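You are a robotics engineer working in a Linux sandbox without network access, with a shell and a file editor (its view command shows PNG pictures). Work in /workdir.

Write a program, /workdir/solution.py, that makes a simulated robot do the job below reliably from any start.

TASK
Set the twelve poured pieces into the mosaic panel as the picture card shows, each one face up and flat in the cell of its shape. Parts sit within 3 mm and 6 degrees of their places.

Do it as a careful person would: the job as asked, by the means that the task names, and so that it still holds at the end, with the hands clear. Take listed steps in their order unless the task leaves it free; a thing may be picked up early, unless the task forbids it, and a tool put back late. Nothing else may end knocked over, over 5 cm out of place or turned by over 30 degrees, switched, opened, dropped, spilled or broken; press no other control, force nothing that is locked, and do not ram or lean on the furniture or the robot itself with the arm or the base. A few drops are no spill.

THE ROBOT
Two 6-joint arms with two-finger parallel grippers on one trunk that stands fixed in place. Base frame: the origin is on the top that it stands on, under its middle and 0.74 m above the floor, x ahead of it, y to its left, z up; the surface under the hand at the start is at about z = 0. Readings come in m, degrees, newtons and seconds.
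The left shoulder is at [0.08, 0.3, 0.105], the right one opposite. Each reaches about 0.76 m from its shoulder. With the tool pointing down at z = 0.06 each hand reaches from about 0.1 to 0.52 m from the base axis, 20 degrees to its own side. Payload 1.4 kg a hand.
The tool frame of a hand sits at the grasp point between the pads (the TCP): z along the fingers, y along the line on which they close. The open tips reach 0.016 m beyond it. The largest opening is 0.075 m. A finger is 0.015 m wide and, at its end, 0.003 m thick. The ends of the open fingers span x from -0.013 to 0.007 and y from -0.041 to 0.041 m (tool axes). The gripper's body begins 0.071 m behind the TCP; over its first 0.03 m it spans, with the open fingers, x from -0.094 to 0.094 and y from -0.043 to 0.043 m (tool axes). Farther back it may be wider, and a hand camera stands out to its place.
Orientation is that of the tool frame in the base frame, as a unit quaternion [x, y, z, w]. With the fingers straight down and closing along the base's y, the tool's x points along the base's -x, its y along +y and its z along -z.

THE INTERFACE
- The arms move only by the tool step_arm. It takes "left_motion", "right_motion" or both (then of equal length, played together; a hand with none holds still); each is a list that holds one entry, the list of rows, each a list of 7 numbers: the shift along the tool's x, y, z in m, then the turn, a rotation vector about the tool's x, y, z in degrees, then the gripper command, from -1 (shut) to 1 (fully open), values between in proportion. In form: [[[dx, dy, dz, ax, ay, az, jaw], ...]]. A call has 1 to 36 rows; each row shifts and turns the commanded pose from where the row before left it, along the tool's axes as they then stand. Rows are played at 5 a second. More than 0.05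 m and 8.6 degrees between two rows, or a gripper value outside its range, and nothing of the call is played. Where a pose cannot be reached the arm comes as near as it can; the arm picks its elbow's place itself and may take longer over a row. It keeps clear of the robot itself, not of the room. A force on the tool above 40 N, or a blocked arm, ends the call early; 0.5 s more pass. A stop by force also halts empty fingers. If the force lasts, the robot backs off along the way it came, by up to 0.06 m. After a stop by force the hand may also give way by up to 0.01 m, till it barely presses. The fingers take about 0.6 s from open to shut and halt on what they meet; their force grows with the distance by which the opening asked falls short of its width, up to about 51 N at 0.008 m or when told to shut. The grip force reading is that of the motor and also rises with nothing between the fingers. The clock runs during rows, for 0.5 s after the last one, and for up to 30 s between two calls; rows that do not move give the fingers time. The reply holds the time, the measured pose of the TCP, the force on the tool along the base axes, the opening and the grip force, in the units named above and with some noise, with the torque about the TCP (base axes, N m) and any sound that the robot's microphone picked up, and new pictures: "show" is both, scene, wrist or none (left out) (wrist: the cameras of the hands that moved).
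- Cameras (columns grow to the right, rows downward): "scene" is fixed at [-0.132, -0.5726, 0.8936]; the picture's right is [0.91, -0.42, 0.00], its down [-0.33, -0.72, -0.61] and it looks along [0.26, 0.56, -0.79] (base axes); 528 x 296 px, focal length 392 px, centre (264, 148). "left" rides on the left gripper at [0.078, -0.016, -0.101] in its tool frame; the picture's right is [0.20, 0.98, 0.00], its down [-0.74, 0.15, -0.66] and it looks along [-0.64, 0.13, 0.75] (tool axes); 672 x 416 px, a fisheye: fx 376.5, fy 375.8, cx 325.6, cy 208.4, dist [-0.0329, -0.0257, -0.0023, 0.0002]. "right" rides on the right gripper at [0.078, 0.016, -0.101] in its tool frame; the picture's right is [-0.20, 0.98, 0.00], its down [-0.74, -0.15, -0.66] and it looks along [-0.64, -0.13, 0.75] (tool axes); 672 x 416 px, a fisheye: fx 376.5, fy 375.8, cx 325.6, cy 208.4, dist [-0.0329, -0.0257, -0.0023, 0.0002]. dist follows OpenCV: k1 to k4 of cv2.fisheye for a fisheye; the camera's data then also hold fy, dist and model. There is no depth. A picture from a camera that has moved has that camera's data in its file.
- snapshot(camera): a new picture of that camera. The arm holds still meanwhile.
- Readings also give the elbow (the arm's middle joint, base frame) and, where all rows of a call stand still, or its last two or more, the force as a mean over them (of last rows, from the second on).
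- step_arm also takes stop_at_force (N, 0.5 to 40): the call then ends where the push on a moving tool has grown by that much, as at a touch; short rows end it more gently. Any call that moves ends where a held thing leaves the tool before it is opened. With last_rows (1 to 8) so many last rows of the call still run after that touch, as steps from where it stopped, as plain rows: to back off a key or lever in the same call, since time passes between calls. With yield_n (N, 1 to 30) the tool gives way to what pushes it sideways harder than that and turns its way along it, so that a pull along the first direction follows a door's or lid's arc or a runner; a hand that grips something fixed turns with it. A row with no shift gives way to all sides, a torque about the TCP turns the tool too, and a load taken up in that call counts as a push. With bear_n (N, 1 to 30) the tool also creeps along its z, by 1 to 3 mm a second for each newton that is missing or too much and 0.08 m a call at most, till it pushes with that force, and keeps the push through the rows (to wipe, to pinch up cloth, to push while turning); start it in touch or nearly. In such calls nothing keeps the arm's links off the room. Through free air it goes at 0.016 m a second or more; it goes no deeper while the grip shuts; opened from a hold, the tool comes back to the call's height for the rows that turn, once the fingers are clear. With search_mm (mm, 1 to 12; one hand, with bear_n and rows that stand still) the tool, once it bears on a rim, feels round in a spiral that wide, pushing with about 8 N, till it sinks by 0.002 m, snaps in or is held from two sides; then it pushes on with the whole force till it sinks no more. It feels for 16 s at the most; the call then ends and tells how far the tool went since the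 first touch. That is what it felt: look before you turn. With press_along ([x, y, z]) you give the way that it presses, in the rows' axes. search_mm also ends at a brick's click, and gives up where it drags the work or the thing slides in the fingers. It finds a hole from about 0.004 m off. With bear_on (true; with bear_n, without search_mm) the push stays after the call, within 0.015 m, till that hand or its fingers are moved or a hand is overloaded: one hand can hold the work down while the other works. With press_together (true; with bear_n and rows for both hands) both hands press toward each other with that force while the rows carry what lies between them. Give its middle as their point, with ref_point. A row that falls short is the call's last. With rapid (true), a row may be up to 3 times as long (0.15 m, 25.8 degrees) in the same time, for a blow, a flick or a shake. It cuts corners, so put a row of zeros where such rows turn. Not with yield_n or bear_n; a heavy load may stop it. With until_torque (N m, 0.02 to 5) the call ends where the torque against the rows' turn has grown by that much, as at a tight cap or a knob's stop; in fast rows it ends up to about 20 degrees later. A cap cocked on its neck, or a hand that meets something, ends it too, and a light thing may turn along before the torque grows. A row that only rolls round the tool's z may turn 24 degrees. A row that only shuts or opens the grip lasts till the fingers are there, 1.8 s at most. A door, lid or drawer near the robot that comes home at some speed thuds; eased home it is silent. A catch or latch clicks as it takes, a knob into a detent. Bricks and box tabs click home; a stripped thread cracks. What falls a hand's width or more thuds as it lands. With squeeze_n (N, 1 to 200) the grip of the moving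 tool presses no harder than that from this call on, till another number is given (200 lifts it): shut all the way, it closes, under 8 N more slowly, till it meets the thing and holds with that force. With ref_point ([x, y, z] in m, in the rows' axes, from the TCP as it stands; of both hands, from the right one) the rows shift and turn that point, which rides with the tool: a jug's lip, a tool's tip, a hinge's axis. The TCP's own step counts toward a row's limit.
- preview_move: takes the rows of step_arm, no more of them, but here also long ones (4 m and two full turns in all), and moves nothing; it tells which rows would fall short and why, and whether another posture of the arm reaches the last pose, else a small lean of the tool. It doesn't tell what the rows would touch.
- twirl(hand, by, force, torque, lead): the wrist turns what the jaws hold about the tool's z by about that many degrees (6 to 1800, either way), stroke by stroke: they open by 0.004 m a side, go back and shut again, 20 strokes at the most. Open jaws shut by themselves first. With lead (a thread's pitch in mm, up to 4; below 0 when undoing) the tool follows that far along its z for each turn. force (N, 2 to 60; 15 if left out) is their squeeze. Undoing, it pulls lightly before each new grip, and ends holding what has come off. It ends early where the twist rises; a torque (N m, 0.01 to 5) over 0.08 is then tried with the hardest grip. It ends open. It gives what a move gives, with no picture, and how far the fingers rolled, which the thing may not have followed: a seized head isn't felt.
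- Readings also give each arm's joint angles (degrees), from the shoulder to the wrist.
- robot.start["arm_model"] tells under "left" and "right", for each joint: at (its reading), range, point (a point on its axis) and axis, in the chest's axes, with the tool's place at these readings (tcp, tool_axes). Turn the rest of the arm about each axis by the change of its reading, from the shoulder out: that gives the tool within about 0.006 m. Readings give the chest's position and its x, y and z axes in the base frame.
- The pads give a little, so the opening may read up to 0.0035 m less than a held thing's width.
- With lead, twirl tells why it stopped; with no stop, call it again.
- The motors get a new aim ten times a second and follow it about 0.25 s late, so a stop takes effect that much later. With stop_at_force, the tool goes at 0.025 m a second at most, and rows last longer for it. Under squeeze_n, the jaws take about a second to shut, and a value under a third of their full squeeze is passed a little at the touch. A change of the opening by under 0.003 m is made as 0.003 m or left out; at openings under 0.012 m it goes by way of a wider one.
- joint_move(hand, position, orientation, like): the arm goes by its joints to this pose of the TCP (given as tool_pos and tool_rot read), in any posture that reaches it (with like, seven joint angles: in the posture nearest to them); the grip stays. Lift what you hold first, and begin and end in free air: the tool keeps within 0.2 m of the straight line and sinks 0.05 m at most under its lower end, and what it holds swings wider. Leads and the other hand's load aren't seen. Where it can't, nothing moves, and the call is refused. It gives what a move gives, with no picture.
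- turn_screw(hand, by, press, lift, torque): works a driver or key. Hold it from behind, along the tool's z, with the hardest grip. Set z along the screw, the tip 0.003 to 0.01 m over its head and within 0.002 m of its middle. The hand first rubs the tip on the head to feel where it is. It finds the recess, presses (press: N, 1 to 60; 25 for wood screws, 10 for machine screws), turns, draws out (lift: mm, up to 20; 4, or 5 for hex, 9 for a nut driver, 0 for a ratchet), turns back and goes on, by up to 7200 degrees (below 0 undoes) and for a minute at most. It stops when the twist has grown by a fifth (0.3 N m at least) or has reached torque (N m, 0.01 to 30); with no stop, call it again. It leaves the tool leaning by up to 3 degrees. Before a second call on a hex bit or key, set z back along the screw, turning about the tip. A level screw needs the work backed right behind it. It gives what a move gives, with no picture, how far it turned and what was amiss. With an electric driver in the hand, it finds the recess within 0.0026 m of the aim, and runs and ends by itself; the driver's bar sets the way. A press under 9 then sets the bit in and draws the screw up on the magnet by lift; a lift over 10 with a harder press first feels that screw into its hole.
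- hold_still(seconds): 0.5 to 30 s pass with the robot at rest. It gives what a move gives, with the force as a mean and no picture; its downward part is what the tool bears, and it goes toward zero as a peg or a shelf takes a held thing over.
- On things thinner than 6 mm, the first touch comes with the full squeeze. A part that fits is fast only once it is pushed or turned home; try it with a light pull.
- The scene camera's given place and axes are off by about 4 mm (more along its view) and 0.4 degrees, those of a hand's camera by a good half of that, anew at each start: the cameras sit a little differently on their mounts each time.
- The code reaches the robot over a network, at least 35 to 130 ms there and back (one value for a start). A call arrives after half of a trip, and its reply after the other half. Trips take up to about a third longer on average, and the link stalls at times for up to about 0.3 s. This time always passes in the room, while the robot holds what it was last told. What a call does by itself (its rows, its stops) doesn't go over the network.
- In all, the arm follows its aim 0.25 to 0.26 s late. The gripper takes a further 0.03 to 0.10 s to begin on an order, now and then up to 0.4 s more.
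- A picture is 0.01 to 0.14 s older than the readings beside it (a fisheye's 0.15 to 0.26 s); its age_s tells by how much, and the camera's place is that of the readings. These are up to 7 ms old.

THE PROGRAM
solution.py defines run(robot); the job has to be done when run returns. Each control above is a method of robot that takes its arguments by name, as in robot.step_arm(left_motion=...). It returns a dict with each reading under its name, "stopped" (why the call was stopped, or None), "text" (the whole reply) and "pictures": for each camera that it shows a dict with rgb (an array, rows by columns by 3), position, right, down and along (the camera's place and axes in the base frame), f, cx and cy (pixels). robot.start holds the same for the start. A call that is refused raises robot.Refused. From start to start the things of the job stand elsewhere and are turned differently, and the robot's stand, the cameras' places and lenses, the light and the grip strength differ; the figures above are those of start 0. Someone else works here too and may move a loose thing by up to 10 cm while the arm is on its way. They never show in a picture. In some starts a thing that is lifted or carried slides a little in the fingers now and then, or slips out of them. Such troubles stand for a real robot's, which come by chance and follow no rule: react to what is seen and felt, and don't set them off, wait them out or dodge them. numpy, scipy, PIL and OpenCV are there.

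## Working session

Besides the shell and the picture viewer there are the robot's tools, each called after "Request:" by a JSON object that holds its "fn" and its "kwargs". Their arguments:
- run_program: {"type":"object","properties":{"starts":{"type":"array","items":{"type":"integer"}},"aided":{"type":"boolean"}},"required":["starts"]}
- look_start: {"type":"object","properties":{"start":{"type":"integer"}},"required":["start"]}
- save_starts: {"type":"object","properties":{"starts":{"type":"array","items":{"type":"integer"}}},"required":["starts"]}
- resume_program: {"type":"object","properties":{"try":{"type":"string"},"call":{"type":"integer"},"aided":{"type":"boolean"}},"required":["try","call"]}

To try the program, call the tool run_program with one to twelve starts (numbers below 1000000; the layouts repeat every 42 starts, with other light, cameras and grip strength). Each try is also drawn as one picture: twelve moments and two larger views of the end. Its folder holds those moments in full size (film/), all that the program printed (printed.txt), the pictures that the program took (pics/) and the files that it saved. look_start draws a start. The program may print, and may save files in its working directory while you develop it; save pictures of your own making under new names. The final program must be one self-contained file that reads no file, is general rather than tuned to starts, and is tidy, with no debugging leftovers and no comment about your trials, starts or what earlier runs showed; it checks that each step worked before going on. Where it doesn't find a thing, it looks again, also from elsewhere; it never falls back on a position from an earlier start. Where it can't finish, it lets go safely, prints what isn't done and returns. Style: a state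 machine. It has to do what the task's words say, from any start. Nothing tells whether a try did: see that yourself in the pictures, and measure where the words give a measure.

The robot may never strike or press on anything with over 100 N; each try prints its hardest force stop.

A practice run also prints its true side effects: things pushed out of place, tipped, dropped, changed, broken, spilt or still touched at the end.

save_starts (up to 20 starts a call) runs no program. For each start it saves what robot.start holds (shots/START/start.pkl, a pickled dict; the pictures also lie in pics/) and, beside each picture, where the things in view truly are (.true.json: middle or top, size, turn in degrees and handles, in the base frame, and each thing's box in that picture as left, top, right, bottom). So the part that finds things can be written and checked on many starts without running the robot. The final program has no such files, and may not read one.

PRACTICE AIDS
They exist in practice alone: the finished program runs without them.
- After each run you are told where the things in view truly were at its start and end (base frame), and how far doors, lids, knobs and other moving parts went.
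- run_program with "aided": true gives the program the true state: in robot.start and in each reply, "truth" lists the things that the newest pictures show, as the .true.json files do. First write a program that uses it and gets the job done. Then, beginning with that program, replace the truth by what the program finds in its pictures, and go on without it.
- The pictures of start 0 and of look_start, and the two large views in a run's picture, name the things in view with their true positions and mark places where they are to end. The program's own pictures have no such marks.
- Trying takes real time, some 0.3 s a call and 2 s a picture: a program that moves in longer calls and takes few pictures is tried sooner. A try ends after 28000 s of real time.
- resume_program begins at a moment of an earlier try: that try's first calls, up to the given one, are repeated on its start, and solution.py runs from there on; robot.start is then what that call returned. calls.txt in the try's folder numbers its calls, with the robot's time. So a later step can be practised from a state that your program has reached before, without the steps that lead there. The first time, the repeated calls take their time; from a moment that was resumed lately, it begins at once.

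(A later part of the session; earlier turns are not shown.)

```bash
cd /workdir; ls; ls src dev; wc -l src/*; ls runs | tail -20
```

```text
dev
pics
runs
shots
solution.py
src
start0
dev:
build.py
cam.py
common.py
cover.py
ctl.py
e1.py
e2.py
e3.py
e4.py
e5.py
e6.py
e7.py
ed.py
fing.py
fit2.py
fitpanel.py
hue.py
hues.txt
k0.py
kin.py
layouts.py
lib.py
mounts.pkl
moved.py
pan.py
panel.pkl
panel2.pkl
pc.pkl
pc.py
rec.py
selfc.py
selfc2.py
sheet.py
show.py
t.py
tex.pkl

src:
a_geometry.py
b_model.py
c_vision.py
d_arm.py
e_belief.py
e_spot.py
f_world.py
g_plan.py
h_job.py
  182 src/a_geometry.py
  127 src/b_model.py
  164 src/c_vision.py
  131 src/d_arm.py
  102 src/e_belief.py
  171 src/e_spot.py
  342 src/f_world.py
  280 src/g_plan.py
  457 src/h_job.py
 1956 total
008_start6
009_start15
009_start2
010_start15
011_start0
011_start15
011_start2
011_start37
012_start0
012_start15
013_start1
013_start3
013_start4
013_start5
013_start6
013_start7
013_start8
013_start9
014_start12
014_start3
```

```bash
cd /workdir; cat src/h_job.py
```

```text
# ---------------------------------------------------------------- the job

HOME = np.array([0, -5, 100, 85, 90, 0]) * DEG
PARKED = np.array([-35, -5, 100, 85, 90, 0]) * DEG
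# Postures in which the camera looks straight down from high up, past either side of the hand.
OUTLOOKS = np.array([(bearing, -5, 100, 85, 130, -90) for bearing in (-30, 10, 40)]
                    + [(bearing, -5, 100, 85, 50, 90) for bearing in (35, -5, -45)]) * DEG
TRIES, RUBS, SEARCHES, CHECKS, CHOICES, MISHAPS = 9, 2, 4, 4, 120, 40


class Job:
    """The state machine: each state does one step, checks it and returns the next state."""

    def __init__(self, robot):
        self.robot = robot
        self.arms = {side: Arm(robot, hand) for hand, side in SIDES.items()}
        self.arm = self.arms[1]
        self.world = World()
        self.belief = self.world.belief
        self.planner = Planner(self.world)
        self.newest_views = {side: View(arm) for side, arm in self.arms.items()}
        self.uncalibrated = dict(self.newest_views)
        self.round_trip = [(side, joints) for side in (-1, 1) for joints in OUTLOOKS]
        self.survey_views = []
        self.plan = self.piece = self.origin = None
        self.counts, self.tries, self.rubs = collections.Counter(), collections.Counter(), collections.Counter()
        self.not_found = set()

    def run(self):
        state = self.begin
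        while state:
            say(state.__name__, self.piece)  #D
            self.counts[state] += 1
            try:
                state = state()
            except (Interrupted, self.robot.Refused) as reason:
                say("  interrupted:", reason)  #D
                state = self.after_mishap(state)
        undone = sorted(PIECES - self.world.confirmed)
        print(f"Not done: pieces {undone} are not seen flat in their cells." if undone else "All twelve pieces are set.")

    def after_mishap(self, state):
        if self.counts[self.recover] < MISHAPS:
            return self.recover
        return None if state == self.give_up else self.give_up

    # ------------------------------------------------------------ moves

    def steer(self, tool, **pace):
        self.arm.head_for(self.belief.joints(self.arm.side, tool), **pace)

    def aimed_tool(self):
        return self.belief.tool(self.arm.side, self.arm.goal)

    def height(self, tool):
        """How high the lowest point of the fingers and their load is at a pose of the tool."""
        load = self.world.load
        points = moved(load.in_hand, SHAPES[load.piece].solid.corners) if load else FINGER_FACE
        return moved(tool, points)[:, 2].min()

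    def above(self, tool, height=None):
        """A pose raised to a height, or else so that it passes over all pieces."""
        if height is None:
            height = TRAVEL + 20 * MM * bool(self.world.fallen or self.world.askew)
        return raised(tool, height - self.height(tool))

    def rise(self):
        if self.above(self.aimed_tool())[2, 3] > self.aimed_tool()[2, 3] + 8 * MM:
            self.steer(self.above(self.aimed_tool()), stride=0.015)

    def travel(self, joints):
        self.rise()
        gap = self.arm.opening if self.world.load else self.arm.gap
        for posture in self.planner.route(self.arm.side, self.arm.goal, joints, gap):
            roomy = self.planner.clearance(self.arm.side, posture, gap) > 0.03
            self.arm.head_for(posture, stride=0.045 if roomy else 0.015)

    def travel_above(self, tool):
        self.travel(self.belief.joints(self.arm.side, self.above(tool)))

    def look(self):
        self.arm.play()
        self.belief.arm_at(self.arm.side, self.arm.joints)
        view = self.newest_views[self.arm.side] = View(self.arm)
        return view

    def park(self):
        if np.abs(self.arm.joints - PARKED).max() > 3 * DEG:
            self.travel(PARKED)
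            self.arm.play(look=False)

    def use(self, side):
        if side != self.arm.side:
            self.park()
            self.arm = self.arms[side]

    def look_from(self, side, joints, gap=0):
        self.use(side)
        self.rise()
        self.arm.gap = gap
        self.travel(joints)
        return self.look()

    def outlooks(self, places):
        """(side, posture) pairs for looking about, first those that show most round some places."""
        points = np.concatenate([moved(levelled(place), at_height(PATCH[::4, ::4].reshape(-1, 2) * 2, 0)) for place in places])
        aside = (self.counts[self.search] + self.counts[self.check]) % 3 * 13 * DEG
        postures = [(side, joints - np.eye(6)[0] * np.sign(joints[0]) * aside) for side in self.arms for joints in OUTLOOKS]

        def worth(outlook):
            side, joints = outlook
            shown = self.newest_views[side].shows(moved(inverse(tool_at(side, joints)), points))
            return shown.mean() + 0.1 * (side == self.arm.side)
        return sorted(postures, key=worth, reverse=True)

    def close_looks(self, place):
        """(side, posture, gap) for looking at a place from close by, from up to three directions."""
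        options, chosen = [], []
        for side, yaw, lean in itertools.product(self.arms, YAWS[::3], (0, -15, -25)):
            tool = lying(*place[:2, 3], yaw, 0.09) @ pose(DOWN @ about_y(lean * DEG))
            options.append((self.planner.rate(side, tool, OPEN) + (side != self.arm.side) - lean / 15, side, yaw, tool))
        for cost, side, yaw, tool in sorted(options, key=lambda option: option[0]):
            if cost < np.inf and all(np.cos(yaw - other) < 0.7 for other, _ in chosen):
                chosen.append((yaw, (side, self.belief.joints(side, tool), OPEN)))
        return [stance for _, stance in chosen[:3]]

    def is_holding(self):
        return self.arm.opening > 0.02

    def let_go(self):
        self.arm.gap = self.arm.opening + 6.5 * MM
        self.arm.wait(4)
        self.world.load = None

    def feasible(self, plan):
        """Asks the robot whether it would follow a plan, with some play round both ends."""
        self.use(plan.side)
        goal = self.world.place(PANEL) @ SHAPES[plan.piece].seat if plan.spot is None else plan.spot
        postures = [self.arm.joints]
        for tool in (self.world.place(plan.piece) @ plan.grasp.tool, goal @ plan.grasp.tool):
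            hover = self.belief.joints(plan.side, self.above(tool))
            way = self.planner.route(plan.side, postures[-1], hover, plan.grasp.gap)
            postures += way[::-1][::len(way) // 11 + 1][::-1]
            out = at_height(unit(tool[:2, 3] - arm_base(plan.side)[:2]), 0) * 7 * MM
            plays = (shift(*-out) @ self.above(tool), shift(*-out) @ tool, shift(*out / 2) @ raised(tool, -3 * MM))
            postures += [self.belief.joints(plan.side, play) for play in plays] + [hover]
        self.arm.gap = plan.grasp.gap
        return self.arm.can_follow(postures[1:])

    def best_plan(self):
        """Pieces that lie askew come first; slower ways are weighed only where the quick ones are poor."""
        world, planner = self.world, self.planner
        for group in (set(world.askew), world.loose()):
            pieces = [piece for piece in sorted(group) if self.tries[piece] < TRIES]
            plans = cheapest(plan for piece in pieces if piece in world.askew and self.rubs[piece] < RUBS * (1 + self.tries[piece] // 3)
                             for plan in planner.rubs(piece))
            plans = plans or cheapest(plan._replace(cost=plan.cost + 2 * (plan.side != self.arm.side))
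                                      for piece in pieces for plan in planner.transfers(piece))
            for ways, poor in ((planner.relocations, 7), (planner.drags, 17)):
                for piece in pieces if not plans or plans[0].cost > poor else []:
                    plans = cheapest(plans + ways(piece))
                    if plans and plans[0].cost < poor + 7:
                        break
            if plans:
                return plans[0]
        return None

    # ------------------------------------------------------------ states

    def begin(self):
        for arm in self.arms.values():
            arm.jump(HOME)
        return self.survey

    def survey(self):
        """Calibrates both cameras and maps the table."""
        while self.round_trip:
            side, joints = self.round_trip.pop(0)
            if side in self.uncalibrated and calibrate([self.uncalibrated[side], self.look_from(side, joints, OPEN)]):
                del self.uncalibrated[side]
            self.survey_views.append(self.look_from(side, joints))
        views, self.survey_views = self.survey_views, None
        self.world.take_in(views)
        self.world.find_obstacles(views)
        say("  missing", self.world.missing(), "bottles", len(self.world.bottles))  #D
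        return self.choose

    def search(self):
        """Looks for what is missing: closely where a piece fell, then from above."""
        world = self.world
        stances = [stance for piece in world.fallen for stance in self.close_looks(self.belief.place(piece))]
        for stance in stances + self.outlooks([self.belief.place(thing) for thing in world.missing()]):
            world.take_in([self.look_from(*stance)])
            if not world.missing():
                return self.choose
        self.not_found = world.missing()
        self.counts["vain searches"] += 1
        return self.choose

    def choose(self):
        """Picks the next piece and the way to move it."""
        world = self.world
        if self.counts[self.choose] > CHOICES:
            return self.finish
        self.not_found &= world.missing()
        may_search = world.missing() and self.counts["vain searches"] < SEARCHES
        if may_search and world.missing() - self.not_found:
            return self.search
        self.plan = None if PANEL in world.missing() else self.best_plan()
        if self.plan is None:
            return self.search if may_search else self.finish if PANEL in world.missing() else self.check
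        self.piece = self.plan.piece
        note("world", self.world)  #D
        say("  plan", self.piece, self.plan.side, type(self.plan.grasp).__name__, "cost %.1f" % self.plan.cost, None if self.plan.spot is None else self.plan.spot[:2, 3])  #D
        if self.feasible(self.plan):
            return self.reach
        self.planner.bar(self.plan)
        return self.choose

    def reach(self):
        """Hovers over the piece and makes sure of its place."""
        self.tries[self.piece] += 1
        expected = self.world.place(self.piece)
        self.travel_above(expected @ self.plan.grasp.tool)
        view = self.look()
        self.belief.loosen(self.piece, 2 * MM)
        if self.piece not in self.world.take_in([view]):
            return self.miss_piece()
        change = step_between(expected, self.world.place(self.piece))
        if self.piece in self.world.seated or length(change[:3]) > 0.018 or length(change[3:]) > 10 * DEG:
            return self.choose
        return self.slide if isinstance(self.plan.grasp, Touch) else self.grip

    def miss_piece(self):
        if self.piece in self.world.askew:
            self.world.lose(self.piece, self.world.place(self.piece))
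        else:
            self.world.forget(self.piece)
        return self.choose

    def sight_piece(self):
        self.belief.loosen(self.piece, 0.5 * MM)
        return self.world.track(self.look(), self.piece)

    def grip(self):
        """Lowers the fingers round the piece, shuts them and lifts it."""
        world, grasp = self.world, self.plan.grasp
        self.steer(raised(world.place(self.piece) @ grasp.tool, 8 * MM), stride=0.02)
        for _ in range(5):
            self.steer(world.place(self.piece) @ grasp.tool, rows=2)
            if not self.sight_piece():
                self.planner.bar(self.plan)
                return self.choose
            error = step_between(world.place(self.piece) @ grasp.tool, world.tool(self.arm))
            sunk = self.height(world.place(self.piece) @ grasp.tool) - self.height(world.tool(self.arm))
            say("  error", error / UNITS, "sunk %.1f" % (sunk / MM))  #D
            if abs(error[0]) < 1.8 * MM and abs(error[1]) < 4 * MM and -0.8 * MM < sunk < 1.2 * MM:
                break
            if sunk < -3 * MM:
                self.steer(raised(world.place(self.piece) @ grasp.tool, 8 * MM), rows=2)
        self.origin = world.place(self.piece) if self.piece in world.loose() else None
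        seen = inverse(world.tool(self.arm)) @ world.place(self.piece)
        world.forget(self.piece)
        world.load = Load(self.piece, shift(y=inverse(grasp.tool)[1, 3] - seen[1, 3]) @ seen)
        self.arm.gap = 0
        self.arm.wait(3)
        self.rise()
        view = self.look()
        if not self.is_holding():
            return self.recover
        if not world.load.measure(view) and self.plan.spot is None:
            return self.put_back
        say("  held", step_between(inverse(grasp.tool), world.load.in_hand) / UNITS)  #D
        return self.carry if self.plan.spot is None else self.lay_down

    def over_cell(self, height):
        """The tool's pose that holds the piece level over its cell, its underside at a height."""
        return raised(self.world.place(PANEL) @ SHAPES[self.piece].seat, height - FLOOR) @ inverse(self.world.load.in_hand)

    def sight_cell(self):
        """Looks at the held piece and the panel; gives the state to go to if something is amiss."""
        world = self.world
        view = self.look()
        if not self.is_holding():
            return self.recover
        if not world.load.follow(view):
            return self.put_back
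        self.belief.loosen(PANEL, 0.3 * MM)
        if not world.track(view, PANEL) and not (world.find_panel([view]) and world.track(view, PANEL)):
            world.forget(PANEL)
            return self.put_back
        slid = step_between(inverse(self.plan.grasp.tool), world.load.in_hand)
        if length(slid[3:5]) > 12 * DEG or slid[2] > 5 * MM or slack(self.belief.joints(self.arm.side, self.over_cell(FLOOR))) < 0:
            return self.put_back
        return None

    def held_place(self):
        return inverse(self.world.place(PANEL)) @ self.world.tool(self.arm) @ self.world.load.in_hand

    def carry(self):
        """Brings the piece over its cell."""
        for _ in range(3):
            self.travel_above(self.over_cell(FLOOR))
            amiss = self.sight_cell()
            if amiss or SHAPES[self.piece].misfit(self.held_place())[0] < 0.015:
                return amiss or self.insert
        return self.put_back

    def insert(self):
        """Lines the piece up just over the ribs, and lets it in once it is seen to clear them."""
        shape = SHAPES[self.piece]
        for attempt in range(16):
            tips = moved(self.over_cell(0), FINGER_FACE)[:, 2].min()
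            low = max(RIB_TOP + 1.5 * MM, FLOOR + THICKNESS + 1.5 * MM - tips)
            off = shape.misfit(self.held_place())[0] > 3.5 * MM or attempt == 0
            self.steer(self.over_cell(FLOOR + THICKNESS + 5 * MM if off else low), rows=2, stride=6 * MM)
            amiss = self.sight_cell()
            if amiss:
                return amiss
            sideways, height = shape.misfit(self.held_place())
            say("  near", step_between(shape.seat, self.held_place()) / UNITS, "%.1f %.1f" % (sideways / MM, height / MM))  #D
            if sideways < (0.6 + 0.05 * attempt) * MM and height < low - FLOOR + 3 * MM:
                place = raised(self.held_place(), -4 * MM)
                self.let_go()
                self.rise()
                self.world.askew[self.piece] = place
                return self.inspect
        return self.put_back

    def slide(self):
        """Presses the shut fingertips on the piece and slides it to its spot, circling if that is its cell."""
        world, touch = self.world, self.plan.grasp
        self.steer(raised(world.place(self.piece) @ touch.tool, 8 * MM), stride=0.02)
        if not self.sight_piece():
            self.planner.bar(self.plan)
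            return self.choose
        place = world.place(self.piece)
        way = shift(*(self.plan.spot - place)[:2, 3])
        self.steer(raised(place @ touch.tool, -PRESS), rows=4)
        self.steer(raised(way @ place @ touch.tool, -PRESS), stride=6 * MM, rows=4)
        if self.piece in world.askew:
            self.rubs[self.piece] += 1
            for k in range(14):
                circling = shift(*about_z(k * np.pi / 3)[:2, 0] * 3 * MM * (k < 13))
                self.steer(raised(circling @ way @ place @ touch.tool, -PRESS - k * 0.25 * MM))
            world.askew[self.piece] = inverse(world.place(PANEL)) @ way @ place
            self.belief.loosen(PANEL, 2 * MM)
        else:
            self.belief.enter(self.piece, way @ place, 0.008)
        self.arm.play(look=False, free=False)
        self.planner.barred.pop(self.piece, None)
        self.rise()
        return self.inspect

    def inspect(self):
        """Sees how the piece lies that was just let go."""
        view = self.look()
        self.belief.loosen(PANEL, 0.5 * MM)
        seen = self.world.take_in([view])
        self.world.confirmed.clear()
        if self.piece in self.world.askew: say("  askew", step_between(SHAPES[self.piece].seat, self.world.askew[self.piece]) / UNITS, self.piece in seen)  #D
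        return self.choose if self.piece in seen else self.miss_piece()

    def put_back(self):
        """Gives up the way that was planned for the held piece, and finds it a place on the table."""
        spot = self.origin
        if spot is None or self.planner.table_room(spot[None, :3, 3]).min() < 0.015:
            here = self.world.tool(self.arm)
            plans = self.planner.lay_downs(self.piece, [self.plan._replace(cost=0)], here)
            if not plans:
                return self.give_up
            spot = plans[0].spot
        self.origin = None
        self.plan = self.plan._replace(spot=spot, cost=np.inf)
        return self.lay_down

    def lay_down(self):
        """Lays the held piece on the table."""
        world, tool = self.world, self.plan.spot @ self.plan.grasp.tool
        self.travel_above(tool)
        view = self.look()
        if not self.is_holding():
            return self.recover
        world.load.follow(view)
        world.take_in([view])
        if self.plan.cost < np.inf and self.planner.table_room(self.plan.spot[None, :3, 3]).min() < 0.033:
            return self.put_back
        self.steer(self.above(tool, 6 * MM), stride=0.015)
        self.arm.play(look=False)
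        self.steer(self.above(tool, -1 * MM), rows=3)
        self.belief.enter(self.piece, tool @ world.load.in_hand, 0.004)
        self.let_go()
        self.rise()
        if self.plan.cost < np.inf:
            self.planner.barred.pop(self.piece, None)
        else:
            self.planner.bar(self.plan)
        return self.inspect

    def recover(self):
        """After a mishap: rises clear, takes stock of what is held, and goes on from there."""
        world, arm = self.world, self.arm
        arm.rows, arm.goal = [], arm.joints
        self.belief.arm_at(arm.side, arm.joints)
        if world.load and not self.is_holding():
            say("  lost", self.piece, (world.tool(arm) @ world.load.in_hand)[:3, 3])  #D
            world.lose(self.piece, world.tool(arm) @ world.load.in_hand)
            world.load = None
        elif self.plan and not world.load:
            self.planner.bar(self.plan)
        self.rise()
        arm.play(look=False, free=False)
        arm.jump(arm.joints)
        if self.survey_views is not None:
            return self.survey
        if world.load:
            return self.put_back
        arm.gap = OPEN if world.fallen else arm.gap
        world.take_in([self.look()])
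        return self.choose

    def check(self):
        """Looks at the whole panel once more; a piece that doesn't show seated is sought anew."""
        world = self.world
        for stance in self.outlooks([world.place(PANEL)])[:4]:
            if world.seated <= world.confirmed:
                break
            view = self.look_from(*stance)
            if PANEL in world.take_in([view]):
                for piece in world.seated - world.confirmed:
                    world.confirm(view, piece)
        doubtful = world.seated - world.confirmed
        if not doubtful or self.counts[self.check] >= CHECKS:
            return self.finish
        for piece in doubtful:
            world.lose(piece, world.place(piece))
        return self.choose

    def give_up(self):
        """Lowers what is held onto whatever is under it and lets go."""
        self.arm.rows, self.arm.goal = [], self.arm.joints
        if self.world.load:
            tool = self.aimed_tool()
            under = self.world.heights(moved(tool @ self.world.load.in_hand, SHAPES[self.piece].solid.corners)).max()
            self.steer(self.above(tool, under), stride=0.01)
            self.let_go()
        self.rise()
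        self.arm.play(look=False, free=False)

    def finish(self):
        self.park()


def run(robot):
    Job(robot).run()
```

```bash
cd /workdir; cat src/a_geometry.py src/b_model.py
```

```text
"""Sets the twelve poured pieces into the mosaic panel.

The hand cameras find the panel, the card and the pieces. Each piece is taken by its upper
rim, steered over its cell by sight, let in and looked at again. Lengths are in metres and
angles in radians unless a name says otherwise; poses are 4 x 4 matrices.
"""
import collections
import functools
import itertools

import cv2
import numpy as np
from scipy.spatial import ConvexHull
from scipy.spatial.transform import Rotation

cv2.setNumThreads(1)
MM = 0.001
DEG = np.pi / 180


# ---------------------------------------------------------------- poses

def turn(vector):
    return cv2.Rodrigues(np.asarray(vector, float))[0]


def turn_vector(matrix):
    return Rotation.from_matrix(matrix).as_rotvec()


def about_x(a):
    return np.array([[1, 0, 0], [0, np.cos(a), -np.sin(a)], [0, np.sin(a), np.cos(a)]])


def about_y(a):
    return np.array([[np.cos(a), 0, np.sin(a)], [0, 1, 0], [-np.sin(a), 0, np.cos(a)]])


def about_z(a):
    return np.array([[np.cos(a), -np.sin(a), 0], [np.sin(a), np.cos(a), 0], [0, 0, 1]])


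def pose(rotation=np.eye(3), position=(0, 0, 0)):
    result = np.eye(4)
    result[:3, :3], result[:3, 3] = rotation, position
    return result


def shift(x=0.0, y=0.0, z=0.0):
    return pose(position=(x, y, z))


def lying(x, y, yaw, z=0.0):
    """The pose of a thing that lies level."""
    return pose(about_z(yaw), (x, y, z))


def inverse(p):
    return pose(p[:3, :3].T, -p[:3, :3].T @ p[:3, 3])


def moved(p, points):
    return points @ p[:3, :3].T + p[:3, 3]


def nudged(p, step):
    """A pose after a step (shift, then rotation vector) along its own axes."""
    return p @ pose(turn(step[3:]), step[:3])


def step_between(a, b):
    d = inverse(a) @ b
    return np.r_[d[:3, 3], turn_vector(d[:3, :3])]


def yaw_of(p):
    return np.arctan2(p[1, 0] - p[0, 1], p[0, 0] + p[1, 1])


def tilt_of(p):
    return np.arccos(np.clip(p[2, 2], -1, 1))


def levelled(p, z=0.0):
    return lying(p[0, 3], p[1, 3], yaw_of(p), z)


def length(vectors):
    return np.linalg.norm(vectors, axis=-1)


def unit(vectors):
    return vectors / (length(vectors)[..., None] + 1e-12)


def at_height(points, z):
    return np.concatenate([points, np.full(points.shape[:-1] + (1,), z)], axis=-1)


def lattice(xs, ys):
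    return np.stack(np.meshgrid(xs, ys, indexing="ij"), -1)


def spread(a, b, gap, trim=0.0):
    """Evenly spaced points from a to b, leaving out a length at either end."""
    span = length(b - a)
    count = max(1, int((span - 2 * trim) / gap) + 1)
    part = np.linspace(trim, span - trim, count) / span if count > 1 else np.array([0.5])
    return a + (b - a) * part[:, None]


class Polygon:
    """A convex outline with its corners listed anticlockwise; side i starts at corner i."""

    def __init__(self, corners):
        self.corners = np.array(corners, float)
        self.ends = np.roll(self.corners, -1, axis=0)
        along = unit(self.ends - self.corners)
        self.normals = np.c_[along[:, 1], -along[:, 0]]
        self.offsets = (self.normals * self.corners).sum(1)

    def outside(self, points):
        """How far points lie beyond the outline; below zero within it."""
        return (points[..., :2] @ self.normals.T - self.offsets).max(-1)

    def inset(self, by):
        pairs = [[i - 1, i] for i in range(len(self.corners))]
        return Polygon([np.linalg.solve(self.normals[p], self.offsets[p] - by) for p in pairs])

    def middle(self):
        weights = self.corners[:, 0] * self.ends[:, 1] - self.corners[:, 1] * self.ends[:, 0]
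        return weights @ (self.corners + self.ends) / (3 * weights.sum())

    def rim(self, gap):
        return np.concatenate([spread(a, b, gap) for a, b in zip(self.corners, self.ends)])


def rectangle(x, y):
    return Polygon([(-x, -y), (x, -y), (x, y), (-x, y)])


class Solid:
    """A convex body: its faces, and points along its edges for finding it in a picture."""

    def __init__(self, corners, gap=1.5 * MM, trim=1.5 * MM, shortest=4 * MM):
        self.corners = np.array(corners, float)
        hull = ConvexHull(self.corners)
        self.planes = np.unique(hull.equations.round(7), axis=0)
        rows = []
        for face, plane, others in zip(hull.simplices, hull.equations, hull.neighbors):
            for k in range(3):
                left, right = plane[:3], hull.equations[others[k], :3]
                a, b = self.corners[np.delete(face, k)]
                if left @ right < 0.999 and length(b - a) > shortest:
                    along = unit(np.cross(left, right))
                    rows += [(p, along, left, right) for p in spread(a, b, gap, trim)]
        self.edges = np.array(rows).reshape(-1, 4, 3)

    def outside(self, points):
        return (points @ self.planes[:, :3].T + self.planes[:, 3]).max(-1)

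    def hides(self, eye, points, margin=0.0):
        """Which points lie in or behind the body for an eye; all in the body's frame."""
        start = self.planes[:, :3] @ eye + self.planes[:, 3] - margin
        rate = (points - eye) @ self.planes[:, :3].T + 1e-12
        crossing = -start / rate
        enters = np.where(rate < 0, crossing, 0).max(1).clip(0)
        return enters < np.where(rate > 0, crossing, 1).min(1).clip(max=1)


def prism(outline, low, high, bevel=0.0):
    """The corners of an upright prism, its upper edge bevelled."""
    levels = [at_height(outline.corners, low), at_height(outline.corners, high - bevel)]
    return np.concatenate(levels + ([at_height(outline.inset(bevel).corners, high)] if bevel else []))


def contour(edges, eye):
    """The edge points, with their directions, that make up a body's outline for an eye."""
    sight = eye - edges[:, 0]
    keep = ((sight * edges[:, 2]).sum(1) > 0) & ((sight * edges[:, 3]).sum(1) <= 0)
    return edges[keep, :2]


# ---------------------------------------------------------------- the things of the job

# Where the panel's ribs meet, in mm from its middle, and the junctions round each cell.
JUNCTIONS = dict(
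    A=(-100, -75), B=(-49.4, -75), C=(-13.1, -75), D=(53, -75), E=(100, -75), F=(100, -19.3),
    G=(100, 41.35), H=(100, 75), I=(38, 75), J=(-3.2, 75), K=(-57.7, 75), L=(-100, 75),
    M=(-100, 25.8), N=(-100, -22.8), a=(-62.1, 34.15), b=(-46.1, 22.2), c=(-44.8, -14.1),
    d=(-60.85, -28), e=(-8.6, 36), f=(10.2, 15.7), g=(46.7, 19.1), h=(52.5, 29.4),
    i=(59.7, -14.1), j=(42.8, -37.65), k=(0.25, -30.8), l=(-3.7, -24.05))
CELL_RIMS = "ABdN BCklcd CDjk DEFij NdcbaM clfeb lkjigf iFGhg MaKL abeJK efghIJ hGHI".split()

# The picture on the card, row by row from the top: a letter for the hue of each 5 mm
# square, in steps of 15 degrees from a (pink) over f (yellow) and q (blue) to u (violet).
PICTURE = """
    ttuutrqqpoooooomkiijjjkiggffffgffeeeeeee ttuutrrqpoooooomkiijjjkiggffffgfeeeeeeee
    ttuusqrqoooooonljiijjjkjggfgfgffeeeeeeee tuutsqqqonoooonljiikjjkjggfgfffeeeeeeeee
    uuutsqqqonoooonlkjikkjjkhggggfeeeeeeeeee uuutrqqqonooooomlkjjjkjkigggffeeeeeeeedd
    uuutrqqqpnoooooomlkjjjjjjgggggeeeeeeeedd uuutrqqqpoooooooonmlkjjjkhggggeeeeeeedcc
    uuutsqrqponoooooooonnljjjigggfeeeeeedccc uuttsqqqrpnoooooooooonkjjjggggeeeeeedccc
    uutttrqqqqqonooooooooomjjjggggeeeeeecccc tttttsqqqqqpoonnoooooonjjjggffeeeeedcccc
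    tttttsqqqqqqqppppoonoonkjkggggeeeeedcccc qrstttrqqrqqqrqqqppnoonkjkgggfeeeedccccc
    qqqrssrqqqrqqqqrrqpooomjjjgggfeeeedccccc qqqqqqqqqqqrqrqqrqooonljjhgffeeeeedccccc
    qqqqqqqqqqqrqqqqqooolllkigggfeeeedcccccc oopqqqqqqqrqqqqpoooojjkjgggffeeeedcccccc
    ooooopqqqqppoppooomljjkggggfeeeedccccccb oooooooopooppponnmkkjhggggfeeeedccccccba
    ooonnooooopppolklkkjhggggfeeeeedcccccbaa oonooooopoonnmjjkmigffffffeeeedcccccbbaa
    ooooonmmmmmmlkkkihggffffeeeeeecccccbbaaa noonmmljkmllllligggffffeeeeeedcccccbaaaa
    ooomklllmlmmkihhgggggfeeeeeeedccccbaaaaa oonkjllllkljihhggggffeeeeeedcccccbbaaaaa
    oomkikklmkjhggggggffeeeeeeecccccbbaaaabb onljjjjkkiggggggggfeeeeeeeecccdcbaaaaaba
    omkijjjkjhggggggggeeeeeeeedcccccbbaaabaa nmjijijkiggffggggfeeeeeeedcccccbbbaaabaa
""".split()
HUES = np.array([[ord(letter) - ord("a") for letter in row] for row in PICTURE]) * 15 * DEG

THICKNESS = 16 * MM
BEVEL = 1.2 * MM
INSET = 1.95 * MM
FLOOR = 14 * MM
RIB_TOP = 21 * MM
RIB_SECTION = np.array([(1.28, 14), (1.0, 20.65), (0.75, 20.95)]) * MM
BOARD = rectangle(111.8 * MM, 86.8 * MM)
BOARD_SOLID = Solid([*prism(BOARD, 2.4 * MM, FLOOR, 1.2 * MM), *at_height(BOARD.inset(1.8 * MM).corners, 0)],
                    gap=4 * MM, trim=4 * MM, shortest=0.05)
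RIB_FIELD = rectangle(101 * MM, 76 * MM)
RIB_FIELD_SOLID = Solid(prism(RIB_FIELD, FLOOR, RIB_TOP), shortest=1)


def hue_at(points):
    """The picture's hue, as a unit vector, at points of the panel."""
    row = np.clip((75 * MM - points[..., 1]) / (5 * MM), 0, 29).astype(int)
    column = np.clip((100 * MM + points[..., 0]) / (5 * MM), 0, 39).astype(int)
    return np.stack([np.cos(HUES[row, column]), np.sin(HUES[row, column])], -1)


def rib_solid(a, b):
    across = unit(np.array([b[1] - a[1], a[0] - b[0]]))
    corners = [(*(end + side * half * across), z) for end in (a, b) for side in (-1, 1) for half, z in RIB_SECTION]
    return Solid(corners, gap=3 * MM, trim=4 * MM, shortest=10 * MM)


RIBS = [[np.array(JUNCTIONS[name]) * MM for name in ends]
        for ends in sorted({min(rim[i - 1], rim[i]) + max(rim[i - 1], rim[i])
                            for rim in CELL_RIMS for i in range(len(rim))})]
RIB_EDGES = np.concatenate([rib_solid(a, b).edges for a, b in RIBS])


class Shape:
    """One piece. Its frame has the panel's axes and lies under its middle."""

    def __init__(self, rim):
        self.cell = Polygon([np.array(JUNCTIONS[name]) * MM for name in rim])
        middle = self.cell.inset(INSET).middle()
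        self.seat = shift(*middle, FLOOR)
        self.outline = Polygon(self.cell.inset(INSET).corners - middle)
        self.solid = Solid(prism(self.outline, 0, THICKNESS, BEVEL))
        self.lid = Solid([*at_height(self.outline.corners, THICKNESS - BEVEL),
                          *at_height(self.outline.inset(BEVEL).corners, THICKNESS)], gap=2.5 * MM)
        self.core = Solid(prism(self.outline.inset(0.5 * MM), 0, THICKNESS - 0.6 * MM, BEVEL), shortest=1)

    def hues(self, points):
        return hue_at(points[..., :2] + self.seat[:2, 3])

    def misfit(self, place):
        """How far the piece, at a pose on the panel, stands over its seat: sideways, and its highest corner."""
        corners = moved(inverse(self.seat) @ place, at_height(self.outline.corners, 0))
        return self.outline.outside(corners).max(), corners[:, 2].max()


SHAPES = [Shape(rim) for rim in CELL_RIMS]

# The card leans back from its foot; its frame has x along the foot and y away from the robot.
CARD_SCALE = 1.47
CARD_PICTURE = pose(about_x(60 * DEG), (0, 0, 0.006)) @ shift(y=0.132)
CARD_SOLID = Solid([(x, y, z) for x in (-0.21, 0.21) for y, z in ((0, 0), (0, 0.008), (0.148, 0.265), (0.193, 0))], shortest=1)
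CARD_EDGES = np.array([(moved(CARD_PICTURE, at_height(point * CARD_SCALE, 0)), CARD_PICTURE[:3, :2] @ unit(a - b))
                       for field in (shape.cell.inset(1.2 * MM) for shape in SHAPES)
                       for a, b in zip(field.corners, field.ends) if length(a - b) > 0.012
                       for point in spread(a, b, 3 * MM, 3 * MM)])
BOTTLE_RADIUS, BOTTLE_HEIGHT = 0.027, 0.186


# ---------------------------------------------------------------- the hand

OPEN = 75 * MM
TIP = 16 * MM
# A finger's cross-sections from the tip upward: z, x from, x to, thickness (mm, tool axes).
FINGER = np.array([(16, -7.2, 5.3, 3.2), (-12.3, -28.5, 6.2, 7.6), (-44, -55, 6.5, 20.4),
                   (-62, -70, 7, 23)]) * MM


def hand_solids(opening):
    """The parts of the hand that its camera sees, in the tool's frame."""
    parts = [[(x, side * (opening / 2 + y), z) for z, *span, thick in FINGER[k:k + 2]
              for x in span for y in (0, thick)] for side in (-1, 1) for k in range(3)]
    wide = max(opening / 2 + 0.024, 0.045)
    parts.append(list(itertools.product((-0.096, 0.006), (-wide, wide), (-0.09, -0.067))))
    return [Solid(corners, shortest=1) for corners in parts]


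def finger_contour(opening):
    """Points and directions along the outline of both fingers, as the camera sees it."""
    (z0, back, front, end), (z1, back1, front1, knee), (z2, _, front2, root) = FINGER[:3]
    chain = np.array([(back1, 0.5 * MM, z1), (back, 0.5 * MM, z0), (front, 0.5 * MM, z0),
                      (front, end, z0), (front1, knee, z1), (front2, root, z2)]) + (0, opening / 2, 0)
    return np.array([(point, side * unit(a - b)) for side in (-1, 1)
                     for a, b in zip(chain[:-1] * (1, side, 1), chain[1:] * (1, side, 1))
                     for point in spread(a, b, 0.5 * MM if length(a - b) < 5 * MM else 2 * MM, 0.7 * MM)])
```

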